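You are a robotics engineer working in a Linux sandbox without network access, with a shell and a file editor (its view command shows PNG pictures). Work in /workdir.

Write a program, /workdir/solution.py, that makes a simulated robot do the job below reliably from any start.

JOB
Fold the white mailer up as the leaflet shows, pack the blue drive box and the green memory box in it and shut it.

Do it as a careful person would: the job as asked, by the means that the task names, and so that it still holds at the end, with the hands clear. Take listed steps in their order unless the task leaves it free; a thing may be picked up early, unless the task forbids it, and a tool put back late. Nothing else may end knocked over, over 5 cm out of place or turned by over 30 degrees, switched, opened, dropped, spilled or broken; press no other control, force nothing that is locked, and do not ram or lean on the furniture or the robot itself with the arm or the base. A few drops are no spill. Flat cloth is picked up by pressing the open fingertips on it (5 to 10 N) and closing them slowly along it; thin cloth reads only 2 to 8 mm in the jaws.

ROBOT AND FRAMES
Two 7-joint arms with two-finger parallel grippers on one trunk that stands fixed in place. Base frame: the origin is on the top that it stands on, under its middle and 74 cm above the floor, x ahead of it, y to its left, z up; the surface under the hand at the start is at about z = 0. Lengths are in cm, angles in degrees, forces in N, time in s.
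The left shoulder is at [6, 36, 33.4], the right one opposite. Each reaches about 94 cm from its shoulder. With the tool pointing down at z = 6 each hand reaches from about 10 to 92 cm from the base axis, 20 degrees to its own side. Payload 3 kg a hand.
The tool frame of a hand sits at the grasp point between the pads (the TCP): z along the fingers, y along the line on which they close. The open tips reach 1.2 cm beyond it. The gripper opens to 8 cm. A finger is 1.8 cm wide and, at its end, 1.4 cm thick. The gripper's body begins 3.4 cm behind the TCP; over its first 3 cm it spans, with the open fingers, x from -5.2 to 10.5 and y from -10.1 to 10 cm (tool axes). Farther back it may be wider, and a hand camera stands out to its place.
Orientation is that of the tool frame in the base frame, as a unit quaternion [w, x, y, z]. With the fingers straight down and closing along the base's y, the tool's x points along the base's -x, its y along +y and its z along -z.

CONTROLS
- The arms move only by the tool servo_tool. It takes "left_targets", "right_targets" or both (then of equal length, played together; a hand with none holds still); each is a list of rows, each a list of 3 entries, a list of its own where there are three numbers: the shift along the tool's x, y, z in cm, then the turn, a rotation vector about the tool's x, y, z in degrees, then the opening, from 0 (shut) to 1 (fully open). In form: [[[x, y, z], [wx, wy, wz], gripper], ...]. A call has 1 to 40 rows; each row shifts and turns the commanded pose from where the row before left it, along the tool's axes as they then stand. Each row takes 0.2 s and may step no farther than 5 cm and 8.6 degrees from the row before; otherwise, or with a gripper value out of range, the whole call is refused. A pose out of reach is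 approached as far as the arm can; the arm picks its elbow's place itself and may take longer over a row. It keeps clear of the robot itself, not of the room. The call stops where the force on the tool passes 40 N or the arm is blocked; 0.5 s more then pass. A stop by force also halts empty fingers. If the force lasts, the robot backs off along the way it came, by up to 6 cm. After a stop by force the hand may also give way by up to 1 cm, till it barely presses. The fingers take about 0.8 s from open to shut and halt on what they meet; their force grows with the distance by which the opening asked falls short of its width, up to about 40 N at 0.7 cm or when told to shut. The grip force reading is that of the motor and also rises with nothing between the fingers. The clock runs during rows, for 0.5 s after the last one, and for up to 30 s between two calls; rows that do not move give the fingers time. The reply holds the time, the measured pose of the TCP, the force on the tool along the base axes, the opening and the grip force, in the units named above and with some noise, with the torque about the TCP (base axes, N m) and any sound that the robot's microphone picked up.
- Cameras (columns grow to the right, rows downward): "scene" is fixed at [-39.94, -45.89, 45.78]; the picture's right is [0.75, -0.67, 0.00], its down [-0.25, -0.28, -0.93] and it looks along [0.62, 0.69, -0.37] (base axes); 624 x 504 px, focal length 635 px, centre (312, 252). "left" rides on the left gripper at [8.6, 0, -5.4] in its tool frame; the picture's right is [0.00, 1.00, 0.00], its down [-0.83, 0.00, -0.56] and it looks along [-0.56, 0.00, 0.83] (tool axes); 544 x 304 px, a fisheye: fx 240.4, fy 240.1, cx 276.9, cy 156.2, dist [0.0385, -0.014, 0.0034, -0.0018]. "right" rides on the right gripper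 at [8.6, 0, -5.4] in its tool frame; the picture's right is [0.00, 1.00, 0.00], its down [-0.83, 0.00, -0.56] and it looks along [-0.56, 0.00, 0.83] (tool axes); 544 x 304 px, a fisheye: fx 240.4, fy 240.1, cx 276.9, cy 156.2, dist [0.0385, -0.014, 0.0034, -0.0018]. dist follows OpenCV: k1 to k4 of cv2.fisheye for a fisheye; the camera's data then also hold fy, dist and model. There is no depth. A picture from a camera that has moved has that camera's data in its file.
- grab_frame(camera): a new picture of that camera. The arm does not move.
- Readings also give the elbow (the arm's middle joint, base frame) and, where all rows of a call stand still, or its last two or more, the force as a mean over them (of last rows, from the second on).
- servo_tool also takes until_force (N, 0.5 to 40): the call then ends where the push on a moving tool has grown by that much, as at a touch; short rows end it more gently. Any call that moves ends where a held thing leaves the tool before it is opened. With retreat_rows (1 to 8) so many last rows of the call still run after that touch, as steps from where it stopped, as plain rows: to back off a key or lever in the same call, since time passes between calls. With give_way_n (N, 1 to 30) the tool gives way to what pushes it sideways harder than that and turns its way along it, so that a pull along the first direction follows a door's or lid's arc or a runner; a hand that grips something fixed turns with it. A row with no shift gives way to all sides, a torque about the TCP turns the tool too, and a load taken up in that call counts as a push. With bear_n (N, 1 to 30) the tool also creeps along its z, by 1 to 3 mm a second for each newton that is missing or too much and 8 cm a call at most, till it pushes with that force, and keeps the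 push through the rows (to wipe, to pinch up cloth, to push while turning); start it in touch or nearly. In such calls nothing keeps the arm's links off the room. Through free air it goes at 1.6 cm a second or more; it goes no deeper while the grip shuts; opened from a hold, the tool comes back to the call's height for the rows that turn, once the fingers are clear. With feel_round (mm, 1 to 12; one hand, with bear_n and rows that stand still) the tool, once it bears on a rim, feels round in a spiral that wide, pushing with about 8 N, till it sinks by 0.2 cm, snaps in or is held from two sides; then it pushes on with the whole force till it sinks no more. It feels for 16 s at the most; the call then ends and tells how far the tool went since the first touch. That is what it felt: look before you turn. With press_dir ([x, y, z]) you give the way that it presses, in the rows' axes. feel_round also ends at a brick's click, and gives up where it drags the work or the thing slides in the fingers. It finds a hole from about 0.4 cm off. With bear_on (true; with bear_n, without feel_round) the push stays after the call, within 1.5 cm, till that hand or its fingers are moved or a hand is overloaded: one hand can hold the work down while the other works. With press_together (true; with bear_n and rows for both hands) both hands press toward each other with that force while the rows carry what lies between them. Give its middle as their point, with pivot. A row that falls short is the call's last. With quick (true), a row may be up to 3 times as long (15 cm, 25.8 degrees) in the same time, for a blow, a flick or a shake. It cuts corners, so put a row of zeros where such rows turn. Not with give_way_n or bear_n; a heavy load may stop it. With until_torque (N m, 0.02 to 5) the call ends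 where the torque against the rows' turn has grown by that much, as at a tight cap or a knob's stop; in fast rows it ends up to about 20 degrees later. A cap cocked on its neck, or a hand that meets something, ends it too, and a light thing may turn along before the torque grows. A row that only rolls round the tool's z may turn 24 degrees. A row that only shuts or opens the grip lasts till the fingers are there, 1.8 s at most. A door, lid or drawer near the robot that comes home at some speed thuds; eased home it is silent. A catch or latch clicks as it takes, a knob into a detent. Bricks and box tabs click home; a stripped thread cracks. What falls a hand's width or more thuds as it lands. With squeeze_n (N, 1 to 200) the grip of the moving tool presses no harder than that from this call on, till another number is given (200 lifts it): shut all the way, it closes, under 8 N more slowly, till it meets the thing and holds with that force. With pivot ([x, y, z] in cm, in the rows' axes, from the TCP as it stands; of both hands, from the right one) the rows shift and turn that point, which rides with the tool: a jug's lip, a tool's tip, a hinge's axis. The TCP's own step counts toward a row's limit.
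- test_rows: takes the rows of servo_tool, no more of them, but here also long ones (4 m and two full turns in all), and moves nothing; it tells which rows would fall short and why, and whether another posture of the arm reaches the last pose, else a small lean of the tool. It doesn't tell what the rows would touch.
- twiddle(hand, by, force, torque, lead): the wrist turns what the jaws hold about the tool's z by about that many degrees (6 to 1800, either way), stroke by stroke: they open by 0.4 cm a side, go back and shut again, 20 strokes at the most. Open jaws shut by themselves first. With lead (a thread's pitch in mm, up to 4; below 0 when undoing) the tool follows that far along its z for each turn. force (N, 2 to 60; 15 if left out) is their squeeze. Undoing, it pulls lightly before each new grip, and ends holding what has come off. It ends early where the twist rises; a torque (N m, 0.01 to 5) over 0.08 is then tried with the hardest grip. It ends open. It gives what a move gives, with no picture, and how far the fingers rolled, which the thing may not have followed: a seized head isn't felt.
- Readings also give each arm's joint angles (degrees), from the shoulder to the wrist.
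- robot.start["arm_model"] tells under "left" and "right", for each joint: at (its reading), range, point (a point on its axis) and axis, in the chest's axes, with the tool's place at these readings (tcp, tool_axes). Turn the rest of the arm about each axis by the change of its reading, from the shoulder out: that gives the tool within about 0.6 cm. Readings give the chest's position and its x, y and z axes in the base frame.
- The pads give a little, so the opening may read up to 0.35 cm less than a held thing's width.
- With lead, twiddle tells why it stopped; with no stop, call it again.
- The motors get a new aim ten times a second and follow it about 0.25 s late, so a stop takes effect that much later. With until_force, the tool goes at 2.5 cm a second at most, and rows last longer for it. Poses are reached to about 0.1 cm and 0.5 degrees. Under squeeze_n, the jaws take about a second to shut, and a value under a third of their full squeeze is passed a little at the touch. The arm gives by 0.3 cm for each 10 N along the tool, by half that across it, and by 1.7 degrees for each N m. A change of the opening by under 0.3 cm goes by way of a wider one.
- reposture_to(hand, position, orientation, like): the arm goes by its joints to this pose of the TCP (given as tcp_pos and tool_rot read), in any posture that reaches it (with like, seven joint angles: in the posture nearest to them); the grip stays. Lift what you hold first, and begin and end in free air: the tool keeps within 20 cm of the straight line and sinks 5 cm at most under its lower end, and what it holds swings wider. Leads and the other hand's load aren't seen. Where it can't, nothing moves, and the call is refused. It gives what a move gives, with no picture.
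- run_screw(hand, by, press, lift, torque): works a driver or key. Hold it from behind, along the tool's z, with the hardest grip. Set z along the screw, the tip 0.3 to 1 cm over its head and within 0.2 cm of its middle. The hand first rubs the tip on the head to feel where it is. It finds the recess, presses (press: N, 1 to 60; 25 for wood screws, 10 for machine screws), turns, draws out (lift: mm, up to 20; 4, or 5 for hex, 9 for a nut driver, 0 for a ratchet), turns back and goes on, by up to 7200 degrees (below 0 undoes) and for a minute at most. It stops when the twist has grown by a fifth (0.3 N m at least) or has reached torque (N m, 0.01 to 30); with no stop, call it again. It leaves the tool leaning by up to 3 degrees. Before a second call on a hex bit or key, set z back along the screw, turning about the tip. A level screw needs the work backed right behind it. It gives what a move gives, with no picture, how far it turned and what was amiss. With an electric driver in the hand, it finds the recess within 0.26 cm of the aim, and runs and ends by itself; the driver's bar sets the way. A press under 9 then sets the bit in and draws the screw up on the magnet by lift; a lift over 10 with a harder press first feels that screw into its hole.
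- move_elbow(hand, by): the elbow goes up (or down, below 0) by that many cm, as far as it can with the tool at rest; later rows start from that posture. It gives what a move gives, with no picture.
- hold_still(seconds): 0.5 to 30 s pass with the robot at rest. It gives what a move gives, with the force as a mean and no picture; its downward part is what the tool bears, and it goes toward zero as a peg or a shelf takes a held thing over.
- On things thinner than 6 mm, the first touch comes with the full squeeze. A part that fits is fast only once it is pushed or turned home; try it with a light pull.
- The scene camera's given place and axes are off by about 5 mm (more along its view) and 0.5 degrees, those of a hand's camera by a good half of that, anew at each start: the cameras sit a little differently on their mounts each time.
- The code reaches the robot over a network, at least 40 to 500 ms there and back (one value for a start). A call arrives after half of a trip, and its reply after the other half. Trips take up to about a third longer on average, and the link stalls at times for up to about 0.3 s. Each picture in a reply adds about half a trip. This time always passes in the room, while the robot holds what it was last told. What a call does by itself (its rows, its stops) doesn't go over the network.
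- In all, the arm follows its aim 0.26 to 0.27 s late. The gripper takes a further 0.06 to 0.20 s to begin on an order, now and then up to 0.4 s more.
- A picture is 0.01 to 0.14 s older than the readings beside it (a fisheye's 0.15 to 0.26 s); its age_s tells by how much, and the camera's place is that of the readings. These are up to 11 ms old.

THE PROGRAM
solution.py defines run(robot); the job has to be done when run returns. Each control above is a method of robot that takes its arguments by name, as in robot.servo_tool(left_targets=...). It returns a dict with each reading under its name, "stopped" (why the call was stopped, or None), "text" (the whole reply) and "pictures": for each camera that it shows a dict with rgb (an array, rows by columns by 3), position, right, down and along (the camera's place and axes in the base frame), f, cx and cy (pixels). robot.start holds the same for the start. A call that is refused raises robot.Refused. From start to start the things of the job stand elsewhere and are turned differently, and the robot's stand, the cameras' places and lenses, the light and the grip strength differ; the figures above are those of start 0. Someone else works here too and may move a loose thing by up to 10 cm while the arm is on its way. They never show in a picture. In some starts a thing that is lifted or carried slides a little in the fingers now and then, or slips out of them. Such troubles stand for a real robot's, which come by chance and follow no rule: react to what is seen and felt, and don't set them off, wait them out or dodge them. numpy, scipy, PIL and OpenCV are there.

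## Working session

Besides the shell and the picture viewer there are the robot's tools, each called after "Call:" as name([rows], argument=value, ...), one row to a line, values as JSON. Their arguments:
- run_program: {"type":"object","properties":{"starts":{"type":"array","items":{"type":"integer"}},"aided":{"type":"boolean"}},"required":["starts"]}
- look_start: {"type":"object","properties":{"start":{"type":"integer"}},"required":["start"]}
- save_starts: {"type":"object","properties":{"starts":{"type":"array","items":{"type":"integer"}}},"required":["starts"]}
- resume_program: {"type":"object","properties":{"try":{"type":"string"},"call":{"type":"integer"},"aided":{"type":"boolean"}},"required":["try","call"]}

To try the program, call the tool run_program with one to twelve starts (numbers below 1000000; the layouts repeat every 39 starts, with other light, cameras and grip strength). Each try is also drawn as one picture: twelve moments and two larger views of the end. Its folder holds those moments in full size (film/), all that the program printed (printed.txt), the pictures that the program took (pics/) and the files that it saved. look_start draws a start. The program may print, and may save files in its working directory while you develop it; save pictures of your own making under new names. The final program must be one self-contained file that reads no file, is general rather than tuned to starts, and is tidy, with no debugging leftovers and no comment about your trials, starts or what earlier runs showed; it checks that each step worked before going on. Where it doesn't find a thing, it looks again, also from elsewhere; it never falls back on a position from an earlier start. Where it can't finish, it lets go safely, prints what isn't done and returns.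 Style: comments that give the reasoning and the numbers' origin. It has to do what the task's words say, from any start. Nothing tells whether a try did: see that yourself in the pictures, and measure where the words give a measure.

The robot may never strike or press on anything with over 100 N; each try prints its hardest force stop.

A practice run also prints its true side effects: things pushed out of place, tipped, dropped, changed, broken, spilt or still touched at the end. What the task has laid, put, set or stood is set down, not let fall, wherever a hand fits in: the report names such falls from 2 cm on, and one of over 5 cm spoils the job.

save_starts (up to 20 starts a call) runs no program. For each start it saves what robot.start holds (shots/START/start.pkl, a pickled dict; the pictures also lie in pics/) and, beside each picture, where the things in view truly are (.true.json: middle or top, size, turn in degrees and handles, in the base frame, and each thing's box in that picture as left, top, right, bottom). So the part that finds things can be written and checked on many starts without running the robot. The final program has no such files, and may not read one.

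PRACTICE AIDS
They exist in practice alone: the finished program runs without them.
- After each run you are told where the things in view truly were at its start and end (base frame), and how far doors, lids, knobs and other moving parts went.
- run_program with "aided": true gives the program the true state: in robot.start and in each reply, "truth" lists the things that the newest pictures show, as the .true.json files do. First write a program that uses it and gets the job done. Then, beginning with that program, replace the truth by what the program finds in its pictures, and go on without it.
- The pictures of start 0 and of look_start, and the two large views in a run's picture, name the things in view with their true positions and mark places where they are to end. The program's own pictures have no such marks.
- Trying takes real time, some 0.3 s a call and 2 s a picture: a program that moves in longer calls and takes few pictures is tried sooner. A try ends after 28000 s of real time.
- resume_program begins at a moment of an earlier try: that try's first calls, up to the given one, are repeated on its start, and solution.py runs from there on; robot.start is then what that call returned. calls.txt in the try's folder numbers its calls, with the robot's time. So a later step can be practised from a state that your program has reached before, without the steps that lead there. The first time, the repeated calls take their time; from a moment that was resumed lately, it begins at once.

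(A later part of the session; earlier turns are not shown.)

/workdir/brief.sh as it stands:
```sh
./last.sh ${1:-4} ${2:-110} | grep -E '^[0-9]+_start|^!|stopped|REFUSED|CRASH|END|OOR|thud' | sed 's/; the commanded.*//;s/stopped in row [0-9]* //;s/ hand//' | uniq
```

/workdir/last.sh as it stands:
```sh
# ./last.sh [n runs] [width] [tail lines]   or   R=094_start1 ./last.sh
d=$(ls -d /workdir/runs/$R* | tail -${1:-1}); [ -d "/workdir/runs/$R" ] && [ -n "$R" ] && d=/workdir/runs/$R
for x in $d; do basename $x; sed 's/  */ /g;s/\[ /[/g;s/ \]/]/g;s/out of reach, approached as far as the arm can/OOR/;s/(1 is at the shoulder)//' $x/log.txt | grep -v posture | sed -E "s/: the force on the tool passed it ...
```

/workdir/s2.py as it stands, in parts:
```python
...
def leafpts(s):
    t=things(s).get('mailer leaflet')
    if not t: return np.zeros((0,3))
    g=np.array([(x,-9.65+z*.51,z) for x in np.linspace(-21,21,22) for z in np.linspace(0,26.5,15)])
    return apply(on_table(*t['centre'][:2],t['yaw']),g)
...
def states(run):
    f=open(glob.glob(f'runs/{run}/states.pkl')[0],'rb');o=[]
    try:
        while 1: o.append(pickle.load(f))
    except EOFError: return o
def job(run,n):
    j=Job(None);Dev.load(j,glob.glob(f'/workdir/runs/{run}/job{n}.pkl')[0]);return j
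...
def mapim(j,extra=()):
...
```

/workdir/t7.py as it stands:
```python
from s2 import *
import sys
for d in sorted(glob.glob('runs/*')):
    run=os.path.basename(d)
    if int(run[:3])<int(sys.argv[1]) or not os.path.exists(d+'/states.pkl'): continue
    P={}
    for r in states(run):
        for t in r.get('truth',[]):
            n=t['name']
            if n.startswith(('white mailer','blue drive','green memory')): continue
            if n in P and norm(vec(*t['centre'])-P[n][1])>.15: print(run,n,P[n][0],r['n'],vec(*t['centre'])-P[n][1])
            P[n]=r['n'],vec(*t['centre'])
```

Call:
run_program(starts=[1081,1082,1083,1084,1085,1086,1087,1088,1089,1090,1091,1092], aided=true)

```text
start 1081: the program ran to its end; ended at 988 s after 356 calls; force stops 0; side effects: blue drive box was let fall 2 cm into its place; picture: runs/134_start1081/film.png
truly, at the start (base frame, cm): white mailer middle [27.9, 5.3, 0.2], turned 53.0 degrees; blue drive box middle [23.3, -32.9, 0.8], turned 100.0 degrees; white mailer inside top [27.6, 5.5, 0.3], turned 53.0 degrees; green memory box middle [29.1, 29.9, 0.8], turned 18.0 degrees; white mailer right inner wall middle [38.9, 19.9, 0.2], turned to 0.0 degrees (shut 90.0, open 0.0); white mailer right wall top middle [36.9, 17.4, 0.2], turned to 0.0 degrees (shut 90.0, open 0.0); white mailer right outer wall middle [35.0, 14.7, 0.2], turned to -0.0 degrees (shut 90.0, open 0.0); white mailer right front ear middle [41.0, 9.0, 0.2], turned to -0.0 degrees (shut 90.0, open 0.0); white mailer right back ear middle [27.8, 18.9, 0.2], turned to 0.0 degrees (shut 90.0, open 0.0); white mailer right lid wing middle [20.5, 23.1, 0.2], turned to 0.0 degrees (shut 90.0, open 0.0)
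truly, at the end (base frame, cm): white mailer left wall top middle [24.0, -17.0, 6.1], turned to 86.6 degrees (shut 90.0, open 0.0); white mailer left outer wall middle [23.8, -17.3, 3.1], turned to 89.5 degrees (shut 90.0, open 0.0); white mailer left lid wing middle [24.3, -16.3, 3.8], turned to 90.4 degrees (shut 90.0, open 0.0); white mailer left inner wall middle [24.1, -16.7, 3.2], turned to 92.7 degrees (shut 90.0, open 0.0)
truly, parts that move: white mailer right inner wall turns from 90 (shut) to 0 (open) degrees: 0 at the start, 0 to 104.5 on the way, 89 at the end; white mailer right wall top turns from 90 (shut) to 0 (open) degrees: 0 at the start, 0 to 98.1 on the way, 90.3 at the end; white mailer right outer wall turns from 90 (shut) to 0 (open) degrees: -0 at the start, -0 to 90.5 on the way, 89.5 at the end; white mailer right front ear turns from 90 (shut) to 0 (open) degrees: -0 at the start, -0 to 143 on the way, 89.4 at the end; white mailer right back ear turns from 90 (shut) to 0 (open) degrees: 0 at the start, -0.1 to 143.4 on the way, 89.5 at the end; white mailer right lid wing turns from 90 (shut) to 0 (open) degrees: 0 at the start, 0 to 163.5 on the way, 94.1 at the end; white mailer lid turns from 90 (shut) to 0 (open) degrees: -0 at the start, -2.4 to 90.2 on the way, 90.2 at the end; white mailer back wall turns from 90 (shut) to 0 (open) degrees: -0 at the start, -0.2 to 91.3 on the way, 91.2 at the end

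start 1082: the program ran to its end; ended at 1044 s after 364 calls; force stops 2, the hardest at 40 N; side effects: none; picture: runs/134_start1082/film.png
truly, at the start (base frame, cm): white mailer middle [9.7, -16.1, 0.2], turned -79.0 degrees; blue drive box middle [17.4, 19.1, 0.8], turned -117.0 degrees; white mailer inside top [10.1, -16.1, 0.3], turned -79.0 degrees; green memory box middle [22.6, -54.3, 0.8], turned -19.0 degrees; mailer leaflet middle [58.1, -11.0, 13.3], turned -81.0 degrees; white mailer tuck flap middle [33.6, -11.3, 0.2], turned to -0.0 degrees (shut 90.0, open 0.0); white mailer lid middle [26.0, -12.9, 0.2], turned to -0.0 degrees (shut 90.0, open 0.0); white mailer right lid wing middle [27.9, -22.5, 0.2], turned to 0.0 degrees (shut 90.0, open 0.0); white mailer left lid wing middle [24.1, -3.2, 0.2], turned to 0.0 degrees (shut 90.0, open 0.0)
truly, at the end (base frame, cm): white mailer left wall top middle [23.5, -17.0, 6.1], turned to 85.5 degrees (shut 90.0, open 0.0); white mailer left lid wing middle [23.9, -16.3, 3.9], turned to 88.9 degrees (shut 90.0, open 0.0); white mailer left outer wall middle [23.3, -17.3, 3.1], turned to 89.5 degrees (shut 90.0, open 0.0); white mailer left inner wall middle [23.6, -16.7, 3.2], turned to 93.8 degrees (shut 90.0, open 0.0)
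truly, parts that move: white mailer tuck flap turns from 90 (shut) to 0 (open) degrees: -0 at the start, -0.7 to 100.8 on the way, 90.1 at the end; white mailer lid turns from 90 (shut) to 0 (open) degrees: -0 at the start, -1.8 to 89 on the way, 88.9 at the end; white mailer right lid wing turns from 90 (shut) to 0 (open) degrees: 0 at the start, 0 to 156.6 on the way, 89.3 at the end; white mailer left lid wing turns from 90 (shut) to 0 (open) degrees: 0 at the start, -1.3 to 153.1 on the way, 88.9 at the end; white mailer right inner wall turns from 90 (shut) to 0 (open) degrees: 0 at the start, 0 to 105.9 on the way, 89.5 at the end; white mailer right back ear turns from 90 (shut) to 0 (open) degrees: 0 at the start, 0 to 145.9 on the way, 89.5 at the end; white mailer right wall top turns from 90 (shut) to 0 (open) degrees: 0 at the start, 0 to 98.1 on the way, 89.8 at the end; white mailer right outer wall turns from 90 (shut) to 0 (open) degrees: -0 at the start, -0 to 90.4 on the way, 89.5 at the end

start 1083: the program ran to its end; ended at 1001 s after 362 calls; force stops 0; side effects: none; picture: runs/134_start1083/film.png
truly, at the start (base frame, cm): white mailer middle [26.7, 14.5, 0.2], turned 89.0 degrees; blue drive box middle [19.4, -21.2, 0.8], turned -73.0 degrees; white mailer inside top [26.3, 14.5, 0.3], turned 89.0 degrees; green memory box middle [33.4, 43.1, 0.8], turned -13.0 degrees; white mailer left front ear middle [34.8, 3.6, 0.2], turned to -0.0 degrees (shut 90.0, open 0.0); white mailer front wall middle [35.0, 14.4, 0.2], turned to 0.0 degrees (shut 90.0, open 0.0); white mailer right inner wall middle [26.9, 32.8, 0.2], turned to 0.0 degrees (shut 90.0, open 0.0); white mailer right wall top middle [26.8, 29.6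, 0.2], turned to 0.0 degrees (shut 90.0, open 0.0); white mailer right front ear middle [35.0, 25.3, 0.2], turned to -0.0 degrees (shut 90.0, open 0.0); white mailer left outer wall middle [26.6, 2.7, 0.2], turned to -0.0 degrees (shut 90.0, open 0.0); white mailer right outer wall middle [26.8, 26.3, 0.2], turned to -0.0 degrees (shut 90.0, open 0.0); white mailer left wall top middle [26.6, -0.6, 0.2], turned to 0.0 degrees (shut 90.0, open 0.0); white mailer left inner wall middle [26.5, -3.8, 0.2], turned to 0.0 degrees (shut 90.0, open 0.0); white mailer right back ear middle [18.6, 25.4, 0.2], turned to 0.0 degrees (shut 90.0, open 0.0)
truly, at the end (base frame, cm): white mailer middle [27.8, -10.1, 0.2], turned 61.0 degrees; white mailer left wall top middle [23.7, -17.6, 6.1], turned to 84.9 degrees (shut 90.0, open 0.0); white mailer left front ear middle [26.6, -19.2, 3.2], turned to 89.4 degrees (shut 90.0, open 0.0); white mailer left lid wing middle [24.2, -16.7, 4.0], turned to 95.0 degrees (shut 90.0, open 0.0); white mailer left outer wall middle [23.5, -17.9, 3.1], turned to 89.5 degrees (shut 90.0, open 0.0); white mailer left inner wall middle [23.8, -17.3, 3.2], turned to 94.4 degrees (shut 90.0, open 0.0)
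truly, parts that move: white mailer left front ear turns from 90 (shut) to 0 (open) degrees: -0 at the start, -0 to 145.1 on the way, 89.4 at the end; white mailer front wall turns from 90 (shut) to 0 (open) degrees: 0 at the start, -0.1 to 87.6 on the way, 84 at the end; white mailer right inner wall turns from 90 (shut) to 0 (open) degrees: 0 at the start, 0 to 108.3 on the way, 89.7 at the end; white mailer right wall top turns from 90 (shut) to 0 (open) degrees: 0 at the start, 0 to 98.1 on the way, 89.6 at the end; white mailer right front ear turns from 90 (shut) to 0 (open) degrees: -0 at the start, -0 to 143.6 on the way, 89.4 at the end; white mailer left outer wall turns from 90 (shut) to 0 (open) degrees: -0 at the start, -0 to 90.4 on the way, 89.5 at the end; white mailer right outer wall turns from 90 (shut) to 0 (open) degrees: -0 at the start, -0 to 90.4 on the way, 89.5 at the end; white mailer left wall top turns from 90 (shut) to 0 (open) degrees: 0 at the start, -0.6 to 90.3 on the way, 84.9 at the end

start 1084: the program ran to its end; ended at 1055 s after 352 calls; force stops 0; side effects: none; picture: runs/134_start1084/film.png
truly, at the start (base frame, cm): white mailer middle [26.5, -0.8, 0.2], turned 92.0 degrees; blue drive box middle [26.0, -40.5, 0.8], turned 26.0 degrees; white mailer inside top [26.1, -0.8, 0.3], turned 92.0 degrees; green memory box middle [12.2, 19.8, 0.8], turned 135.0 degrees; white mailer right front ear middle [34.2, 10.4, 0.2], turned to -0.0 degrees (shut 90.0, open 0.0); white mailer front wall middle [34.8, -0.4, 0.2], turned to 0.0 degrees (shut 90.0, open 0.0); white mailer left front ear middle [35.2, -11.3, 0.2], turned to -0.0 degrees (shut 90.0, open 0.0)
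truly, at the end (base frame, cm): white mailer middle [27.8, -9.8, 0.2], turned 60.0 degrees; white mailer left wall top middle [23.5, -17.2, 6.1], turned to 86.1 degrees (shut 90.0, open 0.0); white mailer left outer wall middle [23.4, -17.4, 3.1], turned to 89.5 degrees (shut 90.0, open 0.0); white mailer left lid wing middle [23.5, -16.2, 3.8], turned to 89.8 degrees (shut 90.0, open 0.0); white mailer left inner wall middle [23.7, -16.8, 3.2], turned to 93.2 degrees (shut 90.0, open 0.0)
truly, parts that move: white mailer right front ear turns from 90 (shut) to 0 (open) degrees: -0 at the start, -0 to 144.7 on the way, 89.4 at the end; white mailer front wall turns from 90 (shut) to 0 (open) degrees: 0 at the start, -0.3 to 86.2 on the way, 84 at the end; white mailer left front ear turns from 90 (shut) to 0 (open) degrees: -0 at the start, -0 to 144.1 on the way, 89.4 at the end; white mailer left inner wall turns from 90 (shut) to 0 (open) degrees: 0 at the start, 0 to 111.6 on the way, 93.2 at the end; white mailer right inner wall turns from 90 (shut) to 0 (open) degrees: 0 at the start, 0 to 109.2 on the way, 89.9 at the end; white mailer right wall top turns from 90 (shut) to 0 (open) degrees: 0 at the start, 0 to 97.7 on the way, 89.4 at the end; white mailer right back ear turns from 90 (shut) to 0 (open) degrees: 0 at the start, 0 to 143.9 on the way, 89.4 at the end; white mailer right outer wall turns from 90 (shut) to 0 (open) degrees: -0 at the start, -0 to 90.5 on the way, 89.5 at the end

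start 1085: the program ran to its end; ended at 1024 s after 381 calls; force stops 1, the hardest at 40 N; side effects: none; picture: runs/134_start1085/film.png
truly, at the start (base frame, cm): white mailer middle [19.7, 4.5, 0.2], turned 102.0 degrees; blue drive box middle [15.4, -24.5, 0.8], turned 125.0 degrees; white mailer inside top [19.4, 4.4, 0.3], turned 102.0 degrees; green memory box middle [0.0, 22.0, 0.8], turned -47.0 degrees; white mailer left front ear middle [30.0, -4.5, 0.2], turned to -0.0 degrees (shut 90.0, open 0.0); white mailer left inner wall middle [23.5, -13.4, 0.2], turned to 0.0 degrees (shut 90.0, open 0.0); white mailer left wall top middle [22.8, -10.3, 0.2], turned to 0.0 degrees (shut 90.0, open 0.0); white mailer left outer wall middle [22.1, -7.1, 0.2], turned to -0.0 degrees (shut 90.0, open 0.0); white mailer front wall middle [27.9, 6.2, 0.2], turned to 0.0 degrees (shut 90.0, open 0.0)
truly, at the end (base frame, cm): white mailer middle [28.0, -10.0, 0.2], turned 60.0 degrees; white mailer left wall top middle [23.6, -17.3, 6.1], turned to 85.9 degrees (shut 90.0, open 0.0); white mailer left outer wall middle [23.5, -17.6, 3.1], turned to 89.5 degrees (shut 90.0, open 0.0); white mailer left lid wing middle [24.1, -16.6, 3.8], turned to 91.3 degrees (shut 90.0, open 0.0); white mailer left inner wall middle [23.8, -17.0, 3.2], turned to 93.4 degrees (shut 90.0, open 0.0)
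truly, parts that move: white mailer left front ear turns from 90 (shut) to 0 (open) degrees: -0 at the start, -0 to 143.2 on the way, 89.4 at the end; white mailer left inner wall turns from 90 (shut) to 0 (open) degrees: 0 at the start, 0 to 110.4 on the way, 93.4 at the end; white mailer left wall top turns from 90 (shut) to 0 (open) degrees: 0 at the start, -0.7 to 90.5 on the way, 85.9 at the end; white mailer left outer wall turns from 90 (shut) to 0 (open) degrees: -0 at the start, -0.1 to 90.1 on the way, 89.5 at the end; white mailer front wall turns from 90 (shut) to 0 (open) degrees: 0 at the start, -0.3 to 88.4 on the way, 84.1 at the end; white mailer right outer wall turns from 90 (shut) to 0 (open) degrees: -0 at the start, -0 to 90.4 on the way, 89.5 at the end; white mailer right wall top turns from 90 (shut) to 0 (open) degrees: 0 at the start, 0 to 98.1 on the way, 89.7 at the end; white mailer right front ear turns from 90 (shut) to 0 (open) degrees: -0 at the start, -0 to 142.8 on the way, 89.4 at the end

start 1086: the program ran to its end; ended at 985 s after 339 calls; force stops 0; side effects: none; picture: runs/134_start1086/film.png
truly, at the start (base frame, cm): white mailer middle [20.1, 21.7, 0.2], turned 70.0 degrees; blue drive box middle [15.2, -12.5, 0.8], turned -164.0 degrees; white mailer inside top [19.7, 21.8, 0.3], turned 70.0 degrees; green memory box middle [24.4, 50.9, 0.8], turned -91.0 degrees
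truly, at the end (base frame, cm): white mailer left wall top middle [23.6, -17.3, 6.1], turned to 85.6 degrees (shut 90.0, open 0.0); white mailer left lid wing middle [23.9, -16.6, 3.9], turned to 88.9 degrees (shut 90.0, open 0.0); white mailer left outer wall middle [23.5, -17.6, 3.1], turned to 89.5 degrees (shut 90.0, open 0.0); white mailer left inner wall middle [23.8, -17.0, 3.2], turned to 93.6 degrees (shut 90.0, open 0.0)
truly, parts that move: white mailer right inner wall turns from 90 (shut) to 0 (open) degrees: 0 at the start, 0 to 107.2 on the way, 90.1 at the end; white mailer right wall top turns from 90 (shut) to 0 (open) degrees: 0 at the start, 0 to 98.1 on the way, 89.2 at the end; white mailer right outer wall turns from 90 (shut) to 0 (open) degrees: -0 at the start, -0 to 90.4 on the way, 89.5 at the end; white mailer right front ear turns from 90 (shut) to 0 (open) degrees: -0 at the start, -0 to 141.3 on the way, 89.4 at the end; white mailer right back ear turns from 90 (shut) to 0 (open) degrees: 0 at the start, 0 to 140.3 on the way, 89.5 at the end; white mailer front wall turns from 90 (shut) to 0 (open) degrees: 0 at the start, 0 to 87.7 on the way, 84 at the end; white mailer left outer wall turns from 90 (shut) to 0 (open) degrees: -0 at the start, -0.1 to 90.5 on the way, 89.5 at the end; white mailer left front ear turns from 90 (shut) to 0 (open) degrees: -0 at the start, -0 to 144.4 on the way, 89.4 at the end

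start 1087: the program ran to its end; ended at 1064 s after 326 calls; force stops 0; side effects: none; picture: runs/134_start1087/film.png
truly, at the start (base frame, cm): white mailer middle [33.5, 14.9, 0.2], turned 94.0 degrees; blue drive box middle [19.7, -19.3, 0.8], turned -175.0 degrees; white mailer inside top [33.1, 14.9, 0.3], turned 94.0 degrees; green memory box middle [30.6, 44.5, 0.8], turned 71.0 degrees; white mailer left front ear middle [42.5, 4.7, 0.2], turned to -0.0 degrees (shut 90.0, open 0.0); white mailer left wall top middle [34.6, -0.2, 0.2], turned to 0.0 degrees (shut 90.0, open 0.0); white mailer left inner wall middle [34.9, -3.4, 0.2], turned to 0.0 degrees (shut 90.0, open 0.0); white mailer left outer wall middle [34.4, 3.1, 0.2], turned to -0.0 degrees (shut 90.0, open 0.0); white mailer front wall middle [41.8, 15.5, 0.2], turned to 0.0 degrees (shut 90.0, open 0.0); white mailer left back ear middle [26.1, 3.4, 0.2], turned to 0.0 degrees (shut 90.0, open 0.0); white mailer back wall middle [25.1, 14.2, 0.2], turned to -0.0 degrees (shut 90.0, open 0.0); white mailer right front ear middle [40.8, 26.4, 0.2], turned to -0.0 degrees (shut 90.0, open 0.0); white mailer right inner wall middle [32.0, 33.1, 0.2], turned to 0.0 degrees (shut 90.0, open 0.0); white mailer right wall top middle [32.3, 29.9, 0.2], turned to 0.0 degrees (shut 90.0, open 0.0); white mailer left lid wing middle [17.7, 3.8, 0.2], turned to 0.0 degrees (shut 90.0, open 0.0); white mailer right outer wall middle [32.5, 26.6, 0.2], turned to -0.0 degrees (shut 90.0, open 0.0)
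truly, at the end (base frame, cm): white mailer left wall top middle [23.8, -17.1, 6.1], turned to 86.2 degrees (shut 90.0, open 0.0); white mailer left front ear middle [26.7, -18.8, 3.2], turned to 89.4 degrees (shut 90.0, open 0.0); white mailer left lid wing middle [24.2, -16.4, 3.8], turned to 89.6 degrees (shut 90.0, open 0.0); white mailer left outer wall middle [23.6, -17.4, 3.1], turned to 89.5 degrees (shut 90.0, open 0.0); white mailer left inner wall middle [24.0, -16.8, 3.2], turned to 93.1 degrees (shut 90.0, open 0.0)
truly, parts that move: white mailer left front ear turns from 90 (shut) to 0 (open) degrees: -0 at the start, -0 to 144.1 on the way, 89.4 at the end; white mailer left wall top turns from 90 (shut) to 0 (open) degrees: 0 at the start, -0.7 to 90.6 on the way, 86.2 at the end; white mailer left inner wall turns from 90 (shut) to 0 (open) degrees: 0 at the start, 0 to 111.4 on the way, 93.1 at the end; white mailer left outer wall turns from 90 (shut) to 0 (open) degrees: -0 at the start, -0 to 90 on the way, 89.5 at the end; white mailer front wall turns from 90 (shut) to 0 (open) degrees: 0 at the start, -0.2 to 88.5 on the way, 84 at the end; white mailer left back ear turns from 90 (shut) to 0 (open) degrees: 0 at the start, 0 to 142.7 on the way, 89.5 at the end; white mailer back wall turns from 90 (shut) to 0 (open) degrees: -0 at the start, -0 to 91.3 on the way, 91.2 at the end; white mailer right front ear turns from 90 (shut) to 0 (open) degrees: -0 at the start, -0 to 143.8 on the way, 89.4 at the end

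start 1088: the program ran to its end; ended at 1029 s after 379 calls; force stops 1, the hardest at 43 N; side effects: none; picture: runs/134_start1088/film.png
truly, at the start (base frame, cm): white mailer middle [9.6, -17.6, 0.2], turned -77.0 degrees; blue drive box middle [22.2, 11.6, 0.8], turned -131.0 degrees; white mailer inside top [10.0, -17.5, 0.3], turned -77.0 degrees; green memory box middle [27.1, -41.7, 0.8], turned 152.0 degrees; mailer leaflet middle [53.3, -13.8, 13.3], turned -104.0 degrees; white mailer tuck flap middle [33.3, -12.0, 0.2], turned to -0.0 degrees (shut 90.0, open 0.0); mug middle [63.0, -65.0, 4.8], turned -50.0 degrees; insulating tape middle [66.0, -51.0, 1.0], turned -90.0 degrees; white mailer left lid wing middle [23.5, -4.2, 0.2], turned to 0.0 degrees (shut 90.0, open 0.0); white mailer lid middle [25.7, -13.8, 0.2], turned to -0.0 degrees (shut 90.0, open 0.0); white mailer right lid wing middle [28.1, -23.4, 0.2], turned to 0.0 degrees (shut 90.0, open 0.0); white mailer right back ear middle [20.1, -26.3, 0.2], turned to 0.0 degrees (shut 90.0, open 0.0); white mailer right inner wall middle [13.9, -35.4, 0.2], turned to 0.0 degrees (shut 90.0, open 0.0); white mailer right wall top middle [13.1, -32.3, 0.2], turned to 0.0 degrees (shut 90.0, open 0.0); white mailer left back ear middle [15.1, -5.1, 0.2], turned to 0.0 degrees (shut 90.0, open 0.0); white mailer back wall middle [17.8, -15.7, 0.2], turned to -0.0 degrees (shut 90.0, open 0.0)
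truly, at the end (base frame, cm): white mailer left wall top middle [23.3, -17.3, 6.1], turned to 79.9 degrees (shut 90.0, open 0.0); white mailer left outer wall middle [23.2, -17.6, 3.1], turned to 89.6 degrees (shut 90.0, open 0.0); white mailer left lid wing middle [23.5, -16.5, 3.9], turned to 88.9 degrees (shut 90.0, open 0.0); white mailer left inner wall middle [23.5, -17.0, 3.3], turned to 99.3 degrees (shut 90.0, open 0.0)
truly, parts that move: white mailer tuck flap turns from 90 (shut) to 0 (open) degrees: -0 at the start, -0.4 to 101.2 on the way, 86.3 at the end; white mailer left lid wing turns from 90 (shut) to 0 (open) degrees: 0 at the start, 0 to 153.3 on the way, 88.9 at the end; white mailer lid turns from 90 (shut) to 0 (open) degrees: -0 at the start, -1.6 to 92.3 on the way, 92.3 at the end; white mailer right lid wing turns from 90 (shut) to 0 (open) degrees: 0 at the start, 0 to 154.3 on the way, 88.9 at the end; white mailer right back ear turns from 90 (shut) to 0 (open) degrees: 0 at the start, 0 to 143.7 on the way, 89.5 at the end; white mailer right inner wall turns from 90 (shut) to 0 (open) degrees: 0 at the start, 0 to 106.6 on the way, 97.6 at the end; white mailer right wall top turns from 90 (shut) to 0 (open) degrees: 0 at the start, 0 to 98.1 on the way, 81.7 at the end; white mailer left back ear turns from 90 (shut) to 0 (open) degrees: 0 at the start, 0 to 144.6 on the way, 89.5 at the end

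start 1089: the program ran to its end; ended at 1045 s after 336 calls; force stops 0; side effects: none; picture: runs/134_start1089/film.png
truly, at the start (base frame, cm): white mailer middle [23.2, -10.6, 0.2], turned 78.0 degrees; blue drive box middle [28.5, -40.4, 0.8], turned -138.0 degrees; white mailer inside top [22.8, -10.5, 0.3], turned 78.0 degrees; green memory box middle [19.2, 21.4, 0.8], turned -157.0 degrees; white mailer right front ear middle [33.4, -1.7, 0.2], turned to -0.0 degrees (shut 90.0, open 0.0); white mailer left front ear middle [29.0, -22.9, 0.2], turned to -0.0 degrees (shut 90.0, open 0.0); white mailer front wall middle [31.3, -12.3, 0.2], turned to 0.0 degrees (shut 90.0, open 0.0); white mailer right inner wall middle [26.9, 7.3, 0.2], turned to 0.0 degrees (shut 90.0, open 0.0); white mailer right wall top middle [26.2, 4.1, 0.2], turned to 0.0 degrees (shut 90.0, open 0.0)
truly, at the end (base frame, cm): white mailer left wall top middle [23.6, -17.3, 6.1], turned to 84.4 degrees (shut 90.0, open 0.0); white mailer left outer wall middle [23.4, -17.6, 3.1], turned to 89.5 degrees (shut 90.0, open 0.0); white mailer left lid wing middle [24.0, -16.5, 3.8], turned to 93.8 degrees (shut 90.0, open 0.0); white mailer left inner wall middle [23.8, -17.0, 3.2], turned to 94.9 degrees (shut 90.0, open 0.0)
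truly, parts that move: white mailer right front ear turns from 90 (shut) to 0 (open) degrees: -0 at the start, -0 to 144.1 on the way, 89.4 at the end; white mailer left front ear turns from 90 (shut) to 0 (open) degrees: -0 at the start, -0 to 143.3 on the way, 89.4 at the end; white mailer front wall turns from 90 (shut) to 0 (open) degrees: 0 at the start, -0.2 to 86 on the way, 83.8 at the end; white mailer right inner wall turns from 90 (shut) to 0 (open) degrees: 0 at the start, 0 to 108.4 on the way, 90.7 at the end; white mailer right wall top turns from 90 (shut) to 0 (open) degrees: 0 at the start, 0 to 97.6 on the way, 88.6 at the end; white mailer left inner wall turns from 90 (shut) to 0 (open) degrees: 0 at the start, 0 to 110.7 on the way, 94.9 at the end; white mailer left wall top turns from 90 (shut) to 0 (open) degrees: 0 at the start, -0.7 to 89.8 on the way, 84.4 at the end; white mailer left outer wall turns from 90 (shut) to 0 (open) degrees: -0 at the start, -0.1 to 90.3 on the way, 89.5 at the end

start 1090: the program ran to its end; ended at 972 s after 351 calls; force stops 0; side effects: none; picture: runs/134_start1090/film.png
truly, at the start (base frame, cm): white mailer middle [21.1, 6.5, 0.2], turned 111.0 degrees; blue drive box middle [28.4, -33.5, 0.8], turned -17.0 degrees; white mailer inside top [20.7, 6.3, 0.3], turned 111.0 degrees; green memory box middle [28.4, 27.3, 0.8], turned -2.0 degrees; white mailer right front ear middle [24.9, 19.5, 0.2], turned to -0.0 degrees (shut 90.0, open 0.0); white mailer front wall middle [28.9, 9.4, 0.2], turned to 0.0 degrees (shut 90.0, open 0.0); white mailer left front ear middle [32.6, -0.8, 0.2], turned to -0.0 degrees (shut 90.0, open 0.0); white mailer right outer wall middle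 [16.9, 17.5, 0.2], turned to -0.0 degrees (shut 90.0, open 0.0); white mailer right wall top middle [15.7, 20.6, 0.2], turned to 0.0 degrees (shut 90.0, open 0.0); white mailer right inner wall middle [14.6, 23.6, 0.2], turned to 0.0 degrees (shut 90.0, open 0.0)
truly, at the end (base frame, cm): white mailer left wall top middle [24.0, -16.9, 6.1], turned to 85.8 degrees (shut 90.0, open 0.0); white mailer left outer wall middle [23.8, -17.2, 3.1], turned to 89.5 degrees (shut 90.0, open 0.0); white mailer left lid wing middle [24.4, -16.1, 3.8], turned to 91.8 degrees (shut 90.0, open 0.0); white mailer left inner wall middle [24.2, -16.6, 3.2], turned to 93.5 degrees (shut 90.0, open 0.0)
truly, parts that move: white mailer right front ear turns from 90 (shut) to 0 (open) degrees: -0 at the start, -0 to 144.5 on the way, 89.4 at the end; white mailer front wall turns from 90 (shut) to 0 (open) degrees: 0 at the start, 0 to 88.3 on the way, 84 at the end; white mailer left front ear turns from 90 (shut) to 0 (open) degrees: -0 at the start, -0 to 144.6 on the way, 89.4 at the end; white mailer right outer wall turns from 90 (shut) to 0 (open) degrees: -0 at the start, -0 to 90.5 on the way, 89.5 at the end; white mailer right wall top turns from 90 (shut) to 0 (open) degrees: 0 at the start, 0 to 98.1 on the way, 89.4 at the end; white mailer right inner wall turns from 90 (shut) to 0 (open) degrees: 0 at the start, 0 to 109.7 on the way, 89.9 at the end; white mailer right back ear turns from 90 (shut) to 0 (open) degrees: 0 at the start, 0 to 142.4 on the way, 89.5 at the end; white mailer back wall turns from 90 (shut) to 0 (open) degrees: -0 at the start, -0.2 to 91.3 on the way, 91.3 at the end

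start 1091: the program ran to its end; ended at 1051 s after 380 calls; force stops 0; side effects: none; picture: runs/134_start1091/film.png
truly, at the start (base frame, cm): white mailer middle [12.8, 14.6, 0.2], turned -78.0 degrees; blue drive box middle [31.8, 48.7, 0.8], turned 89.0 degrees; white mailer inside top [13.2, 14.7, 0.3], turned -78.0 degrees; green memory box middle [12.5, -17.7, 0.8], turned 125.0 degrees; mailer leaflet middle [50.0, 16.8, 13.3], turned -88.0 degrees; white mailer tuck flap middle [36.6, 19.7, 0.2], turned to -0.0 degrees (shut 90.0, open 0.0); white mailer right lid wing middle [31.1, 8.5, 0.2], turned to 0.0 degrees (shut 90.0, open 0.0); white mailer lid middle [29.0, 18.1, 0.2], turned to -0.0 degrees (shut 90.0, open 0.0); white mailer left lid wing middle [26.9, 27.7, 0.2], turned to 0.0 degrees (shut 90.0, open 0.0); white mailer right back ear middle [23.1, 5.7, 0.2], turned to 0.0 degrees (shut 90.0, open 0.0); white mailer left back ear middle [18.5, 26.9, 0.2], turned to 0.0 degrees (shut 90.0, open 0.0); white mailer back wall middle [21.0, 16.4, 0.2], turned to -0.0 degrees (shut 90.0, open 0.0); white mailer left inner wall middle [8.9, 32.5, 0.2], turned to 0.0 degrees (shut 90.0, open 0.0); white mailer left wall top middle [9.6, 29.3, 0.2], turned to 0.0 degrees (shut 90.0, open 0.0); white mailer left outer wall middle [10.3, 26.1, 0.2], turned to -0.0 degrees (shut 90.0, open 0.0); white mailer right outer wall middle [15.3, 3.0, 0.2], turned to -0.0 degrees (shut 90.0, open 0.0)
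truly, at the end (base frame, cm): white mailer left wall top middle [26.2, -18.2, 6.1], turned to 88.7 degrees (shut 90.0, open 0.0); white mailer left outer wall middle [26.2, -18.5, 3.1], turned to 89.5 degrees (shut 90.0, open 0.0); white mailer left lid wing middle [26.0, -17.2, 4.0], turned to 93.2 degrees (shut 90.0, open 0.0); white mailer left inner wall middle [26.1, -17.8, 3.2], turned to 90.6 degrees (shut 90.0, open 0.0); mailer leaflet middle [50.0, 16.8, 13.3], turned -88.0 degrees
truly, parts that move: white mailer tuck flap turns from 90 (shut) to 0 (open) degrees: -0 at the start, -0 to 98.9 on the way, 90.8 at the end; white mailer right lid wing turns from 90 (shut) to 0 (open) degrees: 0 at the start, 0 to 163.6 on the way, 94.1 at the end; white mailer lid turns from 90 (shut) to 0 (open) degrees: -0 at the start, -2.4 to 88.1 on the way, 88.1 at the end; white mailer left lid wing turns from 90 (shut) to 0 (open) degrees: 0 at the start, -0.6 to 162.4 on the way, 93.2 at the end; white mailer right back ear turns from 90 (shut) to 0 (open) degrees: 0 at the start, 0 to 143.2 on the way, 89.5 at the end; white mailer left back ear turns from 90 (shut) to 0 (open) degrees: 0 at the start, 0 to 144.4 on the way, 89.5 at the end; white mailer back wall turns from 90 (shut) to 0 (open) degrees: -0 at the start, -0 to 91.3 on the way, 91.2 at the end; white mailer left inner wall turns from 90 (shut) to 0 (open) degrees: 0 at the start, 0 to 110.5 on the way, 90.6 at the end

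start 1092: the program ran to its end; ended at 1143 s after 419 calls; force stops 2, the hardest at 46 N; side effects: bench mug was pushed out of place; bench insulating tape was pushed out of place; picture: runs/134_start1092/film.png
truly, at the start (base frame, cm): white mailer middle [13.5, 19.3, 0.2], turned -109.0 degrees; blue drive box middle [24.1, 49.5, 0.8], turned 151.0 degrees; white mailer inside top [13.8, 19.2, 0.3], turned -109.0 degrees; green memory box middle [25.5, -16.9, 0.8], turned 48.0 degrees; mailer leaflet middle [51.1, 16.1, 13.3], turned -82.0 degrees; white mailer tuck flap middle [36.5, 11.5, 0.2], turned to -0.0 degrees (shut 90.0, open 0.0); white mailer lid middle [29.1, 14.0, 0.2], turned to -0.0 degrees (shut 90.0, open 0.0); white mailer right lid wing middle [26.0, 4.7, 0.2], turned to 0.0 degrees (shut 90.0, open 0.0); insulating tape middle [66.0, -21.0, 1.0], turned -90.0 degrees; white mailer left lid wing middle [32.4, 23.3, 0.2], turned to 0.0 degrees (shut 90.0, open 0.0); white mailer back wall middle [21.4, 16.6, 0.2], turned to -0.0 degrees (shut 90.0, open 0.0); white mailer right back ear middle [17.7, 6.4, 0.2], turned to 0.0 degrees (shut 90.0, open 0.0); mug middle [63.0, -35.0, 4.8], turned -50.0 degrees; white mailer left back ear middle [24.7, 27.0, 0.2], turned to 0.0 degrees (shut 90.0, open 0.0)
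truly, at the end (base frame, cm): white mailer middle [24.0, -9.9, 0.2], turned 103.0 degrees; mailer leaflet middle [46.3, -61.9, 13.3], turned -23.0 degrees; white mailer left wall top middle [25.9, -18.3, 6.1], turned to 88.9 degrees (shut 90.0, open 0.0); white mailer left outer wall middle [26.0, -18.6, 3.1], turned to 89.5 degrees (shut 90.0, open 0.0); white mailer left lid wing middle [25.7, -17.5, 3.9], turned to 88.9 degrees (shut 90.0, open 0.0); white mailer left inner wall middle [25.8, -17.9, 3.2], turned to 90.4 degrees (shut 90.0, open 0.0)
truly, parts that move: white mailer tuck flap turns from 90 (shut) to 0 (open) degrees: -0 at the start, -0 to 101.3 on the way, 89.9 at the end; white mailer lid turns from 90 (shut) to 0 (open) degrees: -0 at the start, -1.1 to 89.2 on the way, 89.2 at the end; white mailer right lid wing turns from 90 (shut) to 0 (open) degrees: 0 at the start, 0 to 151.1 on the way, 88.9 at the end; white mailer left lid wing turns from 90 (shut) to 0 (open) degrees: 0 at the start, -0.5 to 153.7 on the way, 88.9 at the end; white mailer back wall turns from 90 (shut) to 0 (open) degrees: -0 at the start, -0.1 to 91.3 on the way, 91.2 at the end; white mailer right back ear turns from 90 (shut) to 0 (open) degrees: 0 at the start, 0 to 142.6 on the way, 89.5 at the end; white mailer left back ear turns from 90 (shut) to 0 (open) degrees: 0 at the start, 0 to 144.3 on the way, 89.5 at the end; white mailer left inner wall turns from 90 (shut) to 0 (open) degrees: 0 at the start, 0 to 110.4 on the way, 90.4 at the end
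```

```bash
cd /workdir && ./brief.sh 12; python3 t7.py 134
```

```text
134_start1081
! 34 setting the blue box aside: the box has been moved
END B91>91 L90>90 T89>89 rt90 lt87
134_start1082
 173>> (left) at 40 N
 193>> (right) at 40 N
END B91>91 L89>89 T90>90 rt90 lt86
134_start1083
 25>> (left): the held thing left the tool
! 27 setting the blue box aside: the box is not in the jaws
 52>> (left): the held thing left the tool
! 53 setting the blue box aside: the box is not in the jaws
END B91>91 L88>88 T91>91 rt90 lt85
134_start1084
! 32 setting the blue box aside: the box is not in the jaws
! again 329 shutting the lid
END B86>86 L95>95 T84>84 rt89 lt86
134_start1085
 173>> (left) at 40 N
END B91>91 L90>90 T90>90 rt90 lt86
134_start1086
END B90>90 L90>90 T89>89 rt89 lt86
134_start1087
END B91>91 L90>90 T90>90 rt90 lt86
134_start1088
 34>> (right) at 43 N
! 34 setting the green box aside: (right) at 43 N (t
 283>> (left): the held thing left the tool
! 284 packing the blue box: the box is not in the jaws
END B88>88 L92>92 T86>86 rt82 lt80
134_start1089
END B91>91 L89>89 T90>90 rt89 lt84
134_start1090
! 21 setting the green box aside: the box is no longer where it was
END B91>91 L90>90 T89>89 rt89 lt86
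134_start1091
! 165 setting the green box aside: the box is not in the jaws
END B91>91 L88>88 T91>91 rt89 lt89
134_start1092
 284>> (left) at 46 N
! 286 packing the blue box: (left) at 46 N (the readin
 326>> stopped (left) at 40 N
! 326 moving the mailer: stopped (left) at 40 N
END B91>91 L89>89 T90>90 rt82 lt89
134_start1092 mailer leaflet 281 282 [-6.5 -9.2  0. ]
134_start1092 mailer leaflet 282 283 [-4.2 -5.2  0.3]
134_start1092 mailer leaflet 283 284 [ 1.6 -6.9 -0.3]
134_start1092 mailer leaflet 284 294 [ 4.6 -7.4  0. ]
134_start1092 mailer leaflet 305 342 [ 5.9 -1.7  0. ]
134_start1092 mailer leaflet 342 352 [1.3 0.9 0. ]
134_start1092 mailer leaflet 352 377 [ -7.5 -48.5   0. ]
```

```bash
cd /workdir && R=134_start1092 ./last.sh 1 150 | tail -22; sed -n 274,287p runs/134_start1092/calls.txt | tr '\n' ';'; cat src/d_plan.py | sed -n '1,135p'; sed -n '/^def obstacle_points/,/^def [a-np-z]/p' src/f_see.py
cat > t3.py <<'E'
from s2 import *
run='134_start1092'
n=sorted(int(os.path.basename(f)[3:-4]) for f in glob.glob(f'runs/{run}/job*.pkl'))
j=job(run,[k for k in n if k<281][-1])
for r in states(run):
    if 276<=r['n']<=286: print(r['n'],r['left_tcp_pos'],r['left_contact_force'],r['left_joint angles'],[(t['centre'],t['yaw']) for t in r.get('truth',[]) if 'leaflet' in t['name']])
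im=mapim(j,[(x,y,(0,0,255)) for x,y,z in leafpts(0)]+[(x,y,(0,255,255)) for x,y,z in j.fixed.data if z>15])
cv2.imwrite('/tmp/a.png',im)
E
python3 t3.py
```

```text
! 286 packing the blue box: stopped in row 8 (left hand) at 46 N (the readin
293 t778 L2.0 see [18.8 -5.7 134.1] | li97 lt82 rt82 ri98
295 <transfer blue L1.3 tilt0 [42. 44. 133.] [33. 19. 0.]
313 t835 L2.4 L2.9 see [21.3 -1.2 116.4] | li97 lt82 rt82 ri98
313 <transfer blue L2.6 tilt0 [33. 19. -1.] [21. -1. 116.]
324 t862 L2.7 see [21.4 -1.2 116.5] | li97 lt82 rt82 ri98
 326>> stopped (left hand) at 40 N
! 326 moving the mailer: stopped (left hand) at 40 N
331 t872 L2.9 see [21.4 -1.1 116.5] | li97 lt82 rt82 ri98
338 t888 L2.9 see [27.9 10. 120.2] | li97 lt82 rt82 ri98
354 t934 R2.6 see [28.1 9.9 121.] lw88 | true [0.1 0.2 -1.] li97 lt82 rt82 ri98
360 t952 R2.0 see [27.9 -9.5 60.1] | li97 lt82 rt82 ri98
 362>> the right wrist leant on something, up to 5 N
 363>> the right wrist leant on something, up to 5 N
 366>> the right wrist leant on something, up to 9 N
 373>> the right wrist leant on something, up to 7 N
375 t994 L2.3 see [27.6 -9.6 60.2] rw87 | li97 lt82 rt82 ri98
382 t1015 R2.7 see [24. -9.8 102.7] | li97 lt82 rt82 ri98
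396 t1051 L2.5 see [24.1 -9.8 102.8] T24 | rt82 ri98
413 t1111 L2.6 see [24.1 -9.8 102.6] B92 L93 T84 | T90 rt82 ri97
418 t1139 see [24. -9.9 102.7] | T90 rt82 ri97
END B91>91 L89>89 T90>90 rt82 lt89
274 732.3 s reposture_to;275 732.5 s grab_frame;276 736.0 s servo_tool;277 739.4 s reposture_to;278 741.9 s reposture_to;279 743.4 s reposture_to;280 743.5 s grab_frame;281 748.5 s servo_tool;282 751.8 s servo_tool;283 754.0 s servo_tool;284 756.2 s servo_tool;285 762.4 s servo_tool;286 767.0 s servo_tool;287 768.1 s servo_tool;# ---------------------------------------------------------------- keeping clear
# The robot is modelled by balls (x, y, z, radius).  Sizes come from the stated size of the
# gripper and from pictures of the links.

HAND_BALLS = np.array(
    [(0, y, z, r) for y in np.linspace(-7.8, 7.8, 7) for z, r in ((-5.6, 2.4), (-8.5, 2.9))]
    + [(0, 6.3, -12.5, 2.7), (0, -6.3, -12.5, 2.7), (0, 0, -12.7, 4.5), (0, 0, -16.7, 4.5),
       (0, 0, -20.7, 4.6), (0, 0, -24.3, 4.6), (-3.5, 0, -6, 2.2), (6, 0, -8, 1.2),
       (9.1, 0, -6.4, 2.1)])
POST_BALLS = np.array(
    [(0, 0, 1.5, 5.3), (0, 0, 6, 3.6)] + [(x, 0, 9.5, 2.3) for x in (-8, -4, 0, 2.7, 5.3)]
    + [(-0.18 * (z - 9), 0, z, 2.3) for z in range(12, 80, 4)])
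# The low parts of an arm's foot, the column on it, and the berth that the robot gives to both.
FOOT_BALLS, COLUMN_BALLS, BERTH_BALLS = (np.concatenate([balls, balls * vec(1, -1, 1, 1)]) for balls in (
    [(6, -36, 1, 6.9), (1, -36, 3, 6.5)] + list(product((6, 3, 0, -2.5), (-29.2, -42.8), [0], [2.6])),
    [(6, -36, z, 6) for z in (6, 10, 14, 18, 23, 28, 33.4)], [(6, -36, z, 10.3) for z in (2, 7.5, 13)]))
FIXED_BALLS = np.concatenate([POST_BALLS, COLUMN_BALLS, BERTH_BALLS])

RANDOM = np.random.default_rng(0)


def hand_balls(poses, opening=None, load=()):
    """Balls of the hand at poses (n, 4, 4); with an opening, those of the fingers too."""
    balls = [*HAND_BALLS, *load]
    if opening is not None:
        for s in (1, -1):
            balls += [(0, s * (opening / 2 + 0.67), 0.3, 1), (0, s * (opening / 2 + 1.5), -2, 1.3)]
    balls = np.array(balls)
    centres = balls[:, :3] @ poses[:, :3, :3].transpose(0, 2, 1) + poses[:, None, :3, 3]
    return np.concatenate([centres, 0 * centres[..., :1] + balls[:, 3:]], -1)


def arm_balls(hand, joints):
    """Tool poses, balls from shoulder to elbow, and balls from there to the wrist."""
    poses, points, axes = chain(hand, joints)
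    shoulder, elbow, wrist, flange = (points[:, k] for k in (0, 3, 4, 6))
    z2, z3, z4, z5 = (axes[:, k] for k in (1, 2, 3, 4))
    bulge = axes[:, 5]  # either forearm passes its wrist on the inner side
    upper = ([(shoulder + d * z2, 5.6) for d in (-7.5, 7.5)]
             + [(shoulder + d * z3, 5.9) for d in (7, 13, 19, 25)]
             + [(elbow + d * z4, 5.5) for d in (-6, 0, 6)]
             + [(wrist - d * z5, 5.6) for d in (31, 23)])
    lower = [(wrist - d * z5 + b * bulge, r) for d, b, r in (
        (18, 5.2, 4.2), (13.5, 8, 3.2), (9, 8.8, 3.2), (5, 9.5, 3.4), (0, 8.2, 5), (0, 3.5, 5),
        (0, -0.5, 5))] + [((wrist + flange) / 2, 4.7)]
    return poses, *(np.stack([np.insert(centre, 3, radius, 1) for centre, radius in part], 1)
                    for part in (upper, lower))


def gap(balls, others):
    """Least distance from each set of balls (n, k, 4) to the balls `others` (.., m, 4)."""
    a, b = balls[..., :3], others[..., :3]
    square = dot(a, a)[..., None] + dot(b, b)[..., None, :] - 2 * a @ np.swapaxes(b, -1, -2)
    return (np.sqrt(np.abs(square)) - balls[..., 3:] - others[..., None, :, 3]).min((-1, -2))


def whole_arm(hand, joints, opening=0):
    poses, upper, lower = arm_balls(hand, joints)
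    return np.concatenate([upper, lower, hand_balls(poses, opening)], 1)


class Room:
    """What an arm has to keep clear of: fixed things, the work and the other arm."""

    def __init__(self, fixed, work, other_arm):
        self.fixed, self.work, self.other_arm = fixed, cKDTree(work), other_arm.reshape(-1, 4)

    @staticmethod
    def distance(tree, balls):
        near = tree.query(balls[..., :3], distance_upper_bound=13)[0]
        return (np.minimum(near, 13) - balls[..., 3]).min(-1)

    def clearance(self, hand, joints, opening=None):
        """Free space round postures (n, 7).  Without an opening the hand is at work: its
        distance to the table and the card is then set by the stroke, and not judged here."""
        poses, upper, lower = arm_balls(hand, joints)
        moving = np.concatenate([lower, hand_balls(poses, opening)], 1)
        whole = np.concatenate([upper, moving], 1)
        off_work = whole if opening is not None else np.concatenate([upper, lower], 1)
        # The robot refuses to bring a forearm nearer than 2.5 cm to its shoulder, or an upper arm
        # to the post.  Beyond x = -28 and 64 there may be the wall at which the table stands.
        return np.min([3 * (gap(moving, upper[:, :4]) - 2.7),
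                       gap(moving, FIXED_BALLS), gap(upper, POST_BALLS) - 2.5,
                       gap(whole, self.other_arm),
                       self.distance(self.fixed, whole) / (1 if opening is None else 2.5),
                       self.distance(self.work, off_work),
                       (off_work[..., 2] - off_work[..., 3]).min(1),
                       (46 - np.abs(whole[..., 0] - 18) - whole[..., 3]).min(1)], 0)

    def round_hand(self, poses, opening, load=()):
        """Free space round a hand that is to touch nothing at these poses, and round its load."""
        balls = hand_balls(np.array(poses), opening, load)
        over_table = (balls[..., 2] - balls[..., 3])[:, :len(HAND_BALLS)].min(1)
        return np.min([gap(balls, FIXED_BALLS), self.distance(self.fixed, balls),
                       self.distance(self.work, balls), over_table])


def joint_room(joints):
    """Distance to the joints' ends, weighed like cm of clearance."""
    room = np.minimum(joints - JOINT_LOW, JOINT_HIGH - joints) / vec(8, 5, 8, 2, 8, 4, 6)
    return room.min(-1)


def rated_tracks(hand, room, poses, shunned):
    """Ways for the arm to go along the poses, best first, with their ratings.  Those that begin
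    near a shunned posture are marked down."""
    path = [poses[0]]
    for pose in poses[1:]:
        move, rotation = step_between(path[-1], pose)
        if norm(move) > 1 or norm(rotation) > 4:
            path += line(path[-1], pose, 2.5, 10)
    starts = postures(hand, poses[0], 6)
    if len(starts):
        starts = starts[room.clearance(hand, starts) > -1]
    if not len(starts):
        return np.zeros((0, len(path), 7)), np.zeros(0)
    tracks = follow(hand, starts, path)
    # Large joint steps mark a pass close to a singular posture, where the servo may flip.
    jerk = np.abs(np.diff(tracks, axis=1, prepend=tracks[:, :1])).max((1, 2))
    ease = np.minimum(joint_room(tracks).min(1), (50 - jerk) / 8)
    keep = np.argsort(-ease)[:np.clip(np.sum(ease > 0), 1, 40)]
    tracks, ease = tracks[keep], ease[keep]
    clear = room.clearance(hand, tracks.reshape(-1, 7)).reshape(len(tracks), -1).min(1)
    # Beyond 3 cm more room is worth nothing; then the plainest posture wins.
    oddness = np.abs(tracks[..., [2, 4]]).mean((1, 2)) / 90
    ratings = np.minimum(np.minimum(ease, clear), 3) - 0.5 * oddness
    for posture in shunned:
        ratings -= np.abs(tracks[:, 0] - posture)[:, :6].max(1) < 12
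    order = np.argsort(-ratings)
    return tracks[order], ratings[order]


class Route:
    """A way through free air between two postures, made of straight moves of the joints."""

def obstacle_points(cells):
    """Points that fill other things on these cells.  Their height can't be seen.  Large ones are
    taken to rise away from the robot as the leaflet on its stand does, small ones to be like a mug."""
    image = cells.astype(np.float32)
    depth = sum(sample(image, (GRID - k * unit(GRID) - GRID[0, 0])[..., 1::-1]) for k in range(1, 15))
    is_small = distance_from(distance_from(~cells) > 7) > 12
    height = np.maximum(2 * depth, 12 * is_small)
    return np.concatenate([GRID[cells & (height >= z)] + (0, 0, z) for z in range(0, 28, 3)])


def agreement(views, body):
276 [31.08, 44.02, 36.71] [-0.1, -0.8, 0.1] [-15.5, -30.0, 3.0, 141.2, -6.0, 101.9, -12.8] []
277 [31.09, 44.0, 36.72] [1.4, -0.2, 0.4] [-15.5, -30.0, 3.0, 141.2, -6.0, 101.9, -12.7] [([51.1, 16.1, 13.3], -82.0)]
278 [39.29, 41.21, 14.58] [-0.2, -0.2, -0.5] [6.4, -11.4, -17.7, 162.2, 1.0, 36.5, -48.0] [([51.1, 16.1, 13.3], -82.0)]
279 [41.99, 42.9, 9.3] [0.5, -0.5, -0.2] [8.2, 2.3, -18.3, 161.9, 2.8, 16.0, -57.9] [([51.1, 16.1, 13.3], -82.0)]
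281 [42.23, 43.01, 5.16] [1.0, 1.0, -0.8] [4.1, 12.0, -11.2, 159.8, 15.7, 8.8, -67.9] [([51.1, 16.1, 13.3], -82.0)]
282 [34.58, 31.58, 22.09] [-0.8, -0.7, 0.4] [16.2, -34.4, -10.3, 167.6, -3.1, 53.3, -35.5] [([44.6, 6.9, 13.3], -59.0)]
283 [30.55, 22.6, 27.03] [0.4, 0.7, -1.1] [25.9, -38.2, -3.5, 161.9, 8.7, 68.3, -27.2] [([40.4, 1.7, 13.6], -46.0)]
284 [30.22, 14.2, 22.89] [0.5, 1.2, 1.3] [33.9, -23.8, 0.2, 158.5, 20.1, 58.6, -25.6] [([42.0, -5.2, 13.3], -43.0)]
285 [41.97, 43.05, 5.37] [0.0, 0.0, -1.0] [6.9, 11.5, -13.7, 160.2, 16.4, 9.1, -67.5] []
286 [42.23, 43.14, 9.83] [-0.6, 0.3, -0.3] [11.4, 1.4, -22.1, 161.5, 1.0, 17.3, -57.2] []
```

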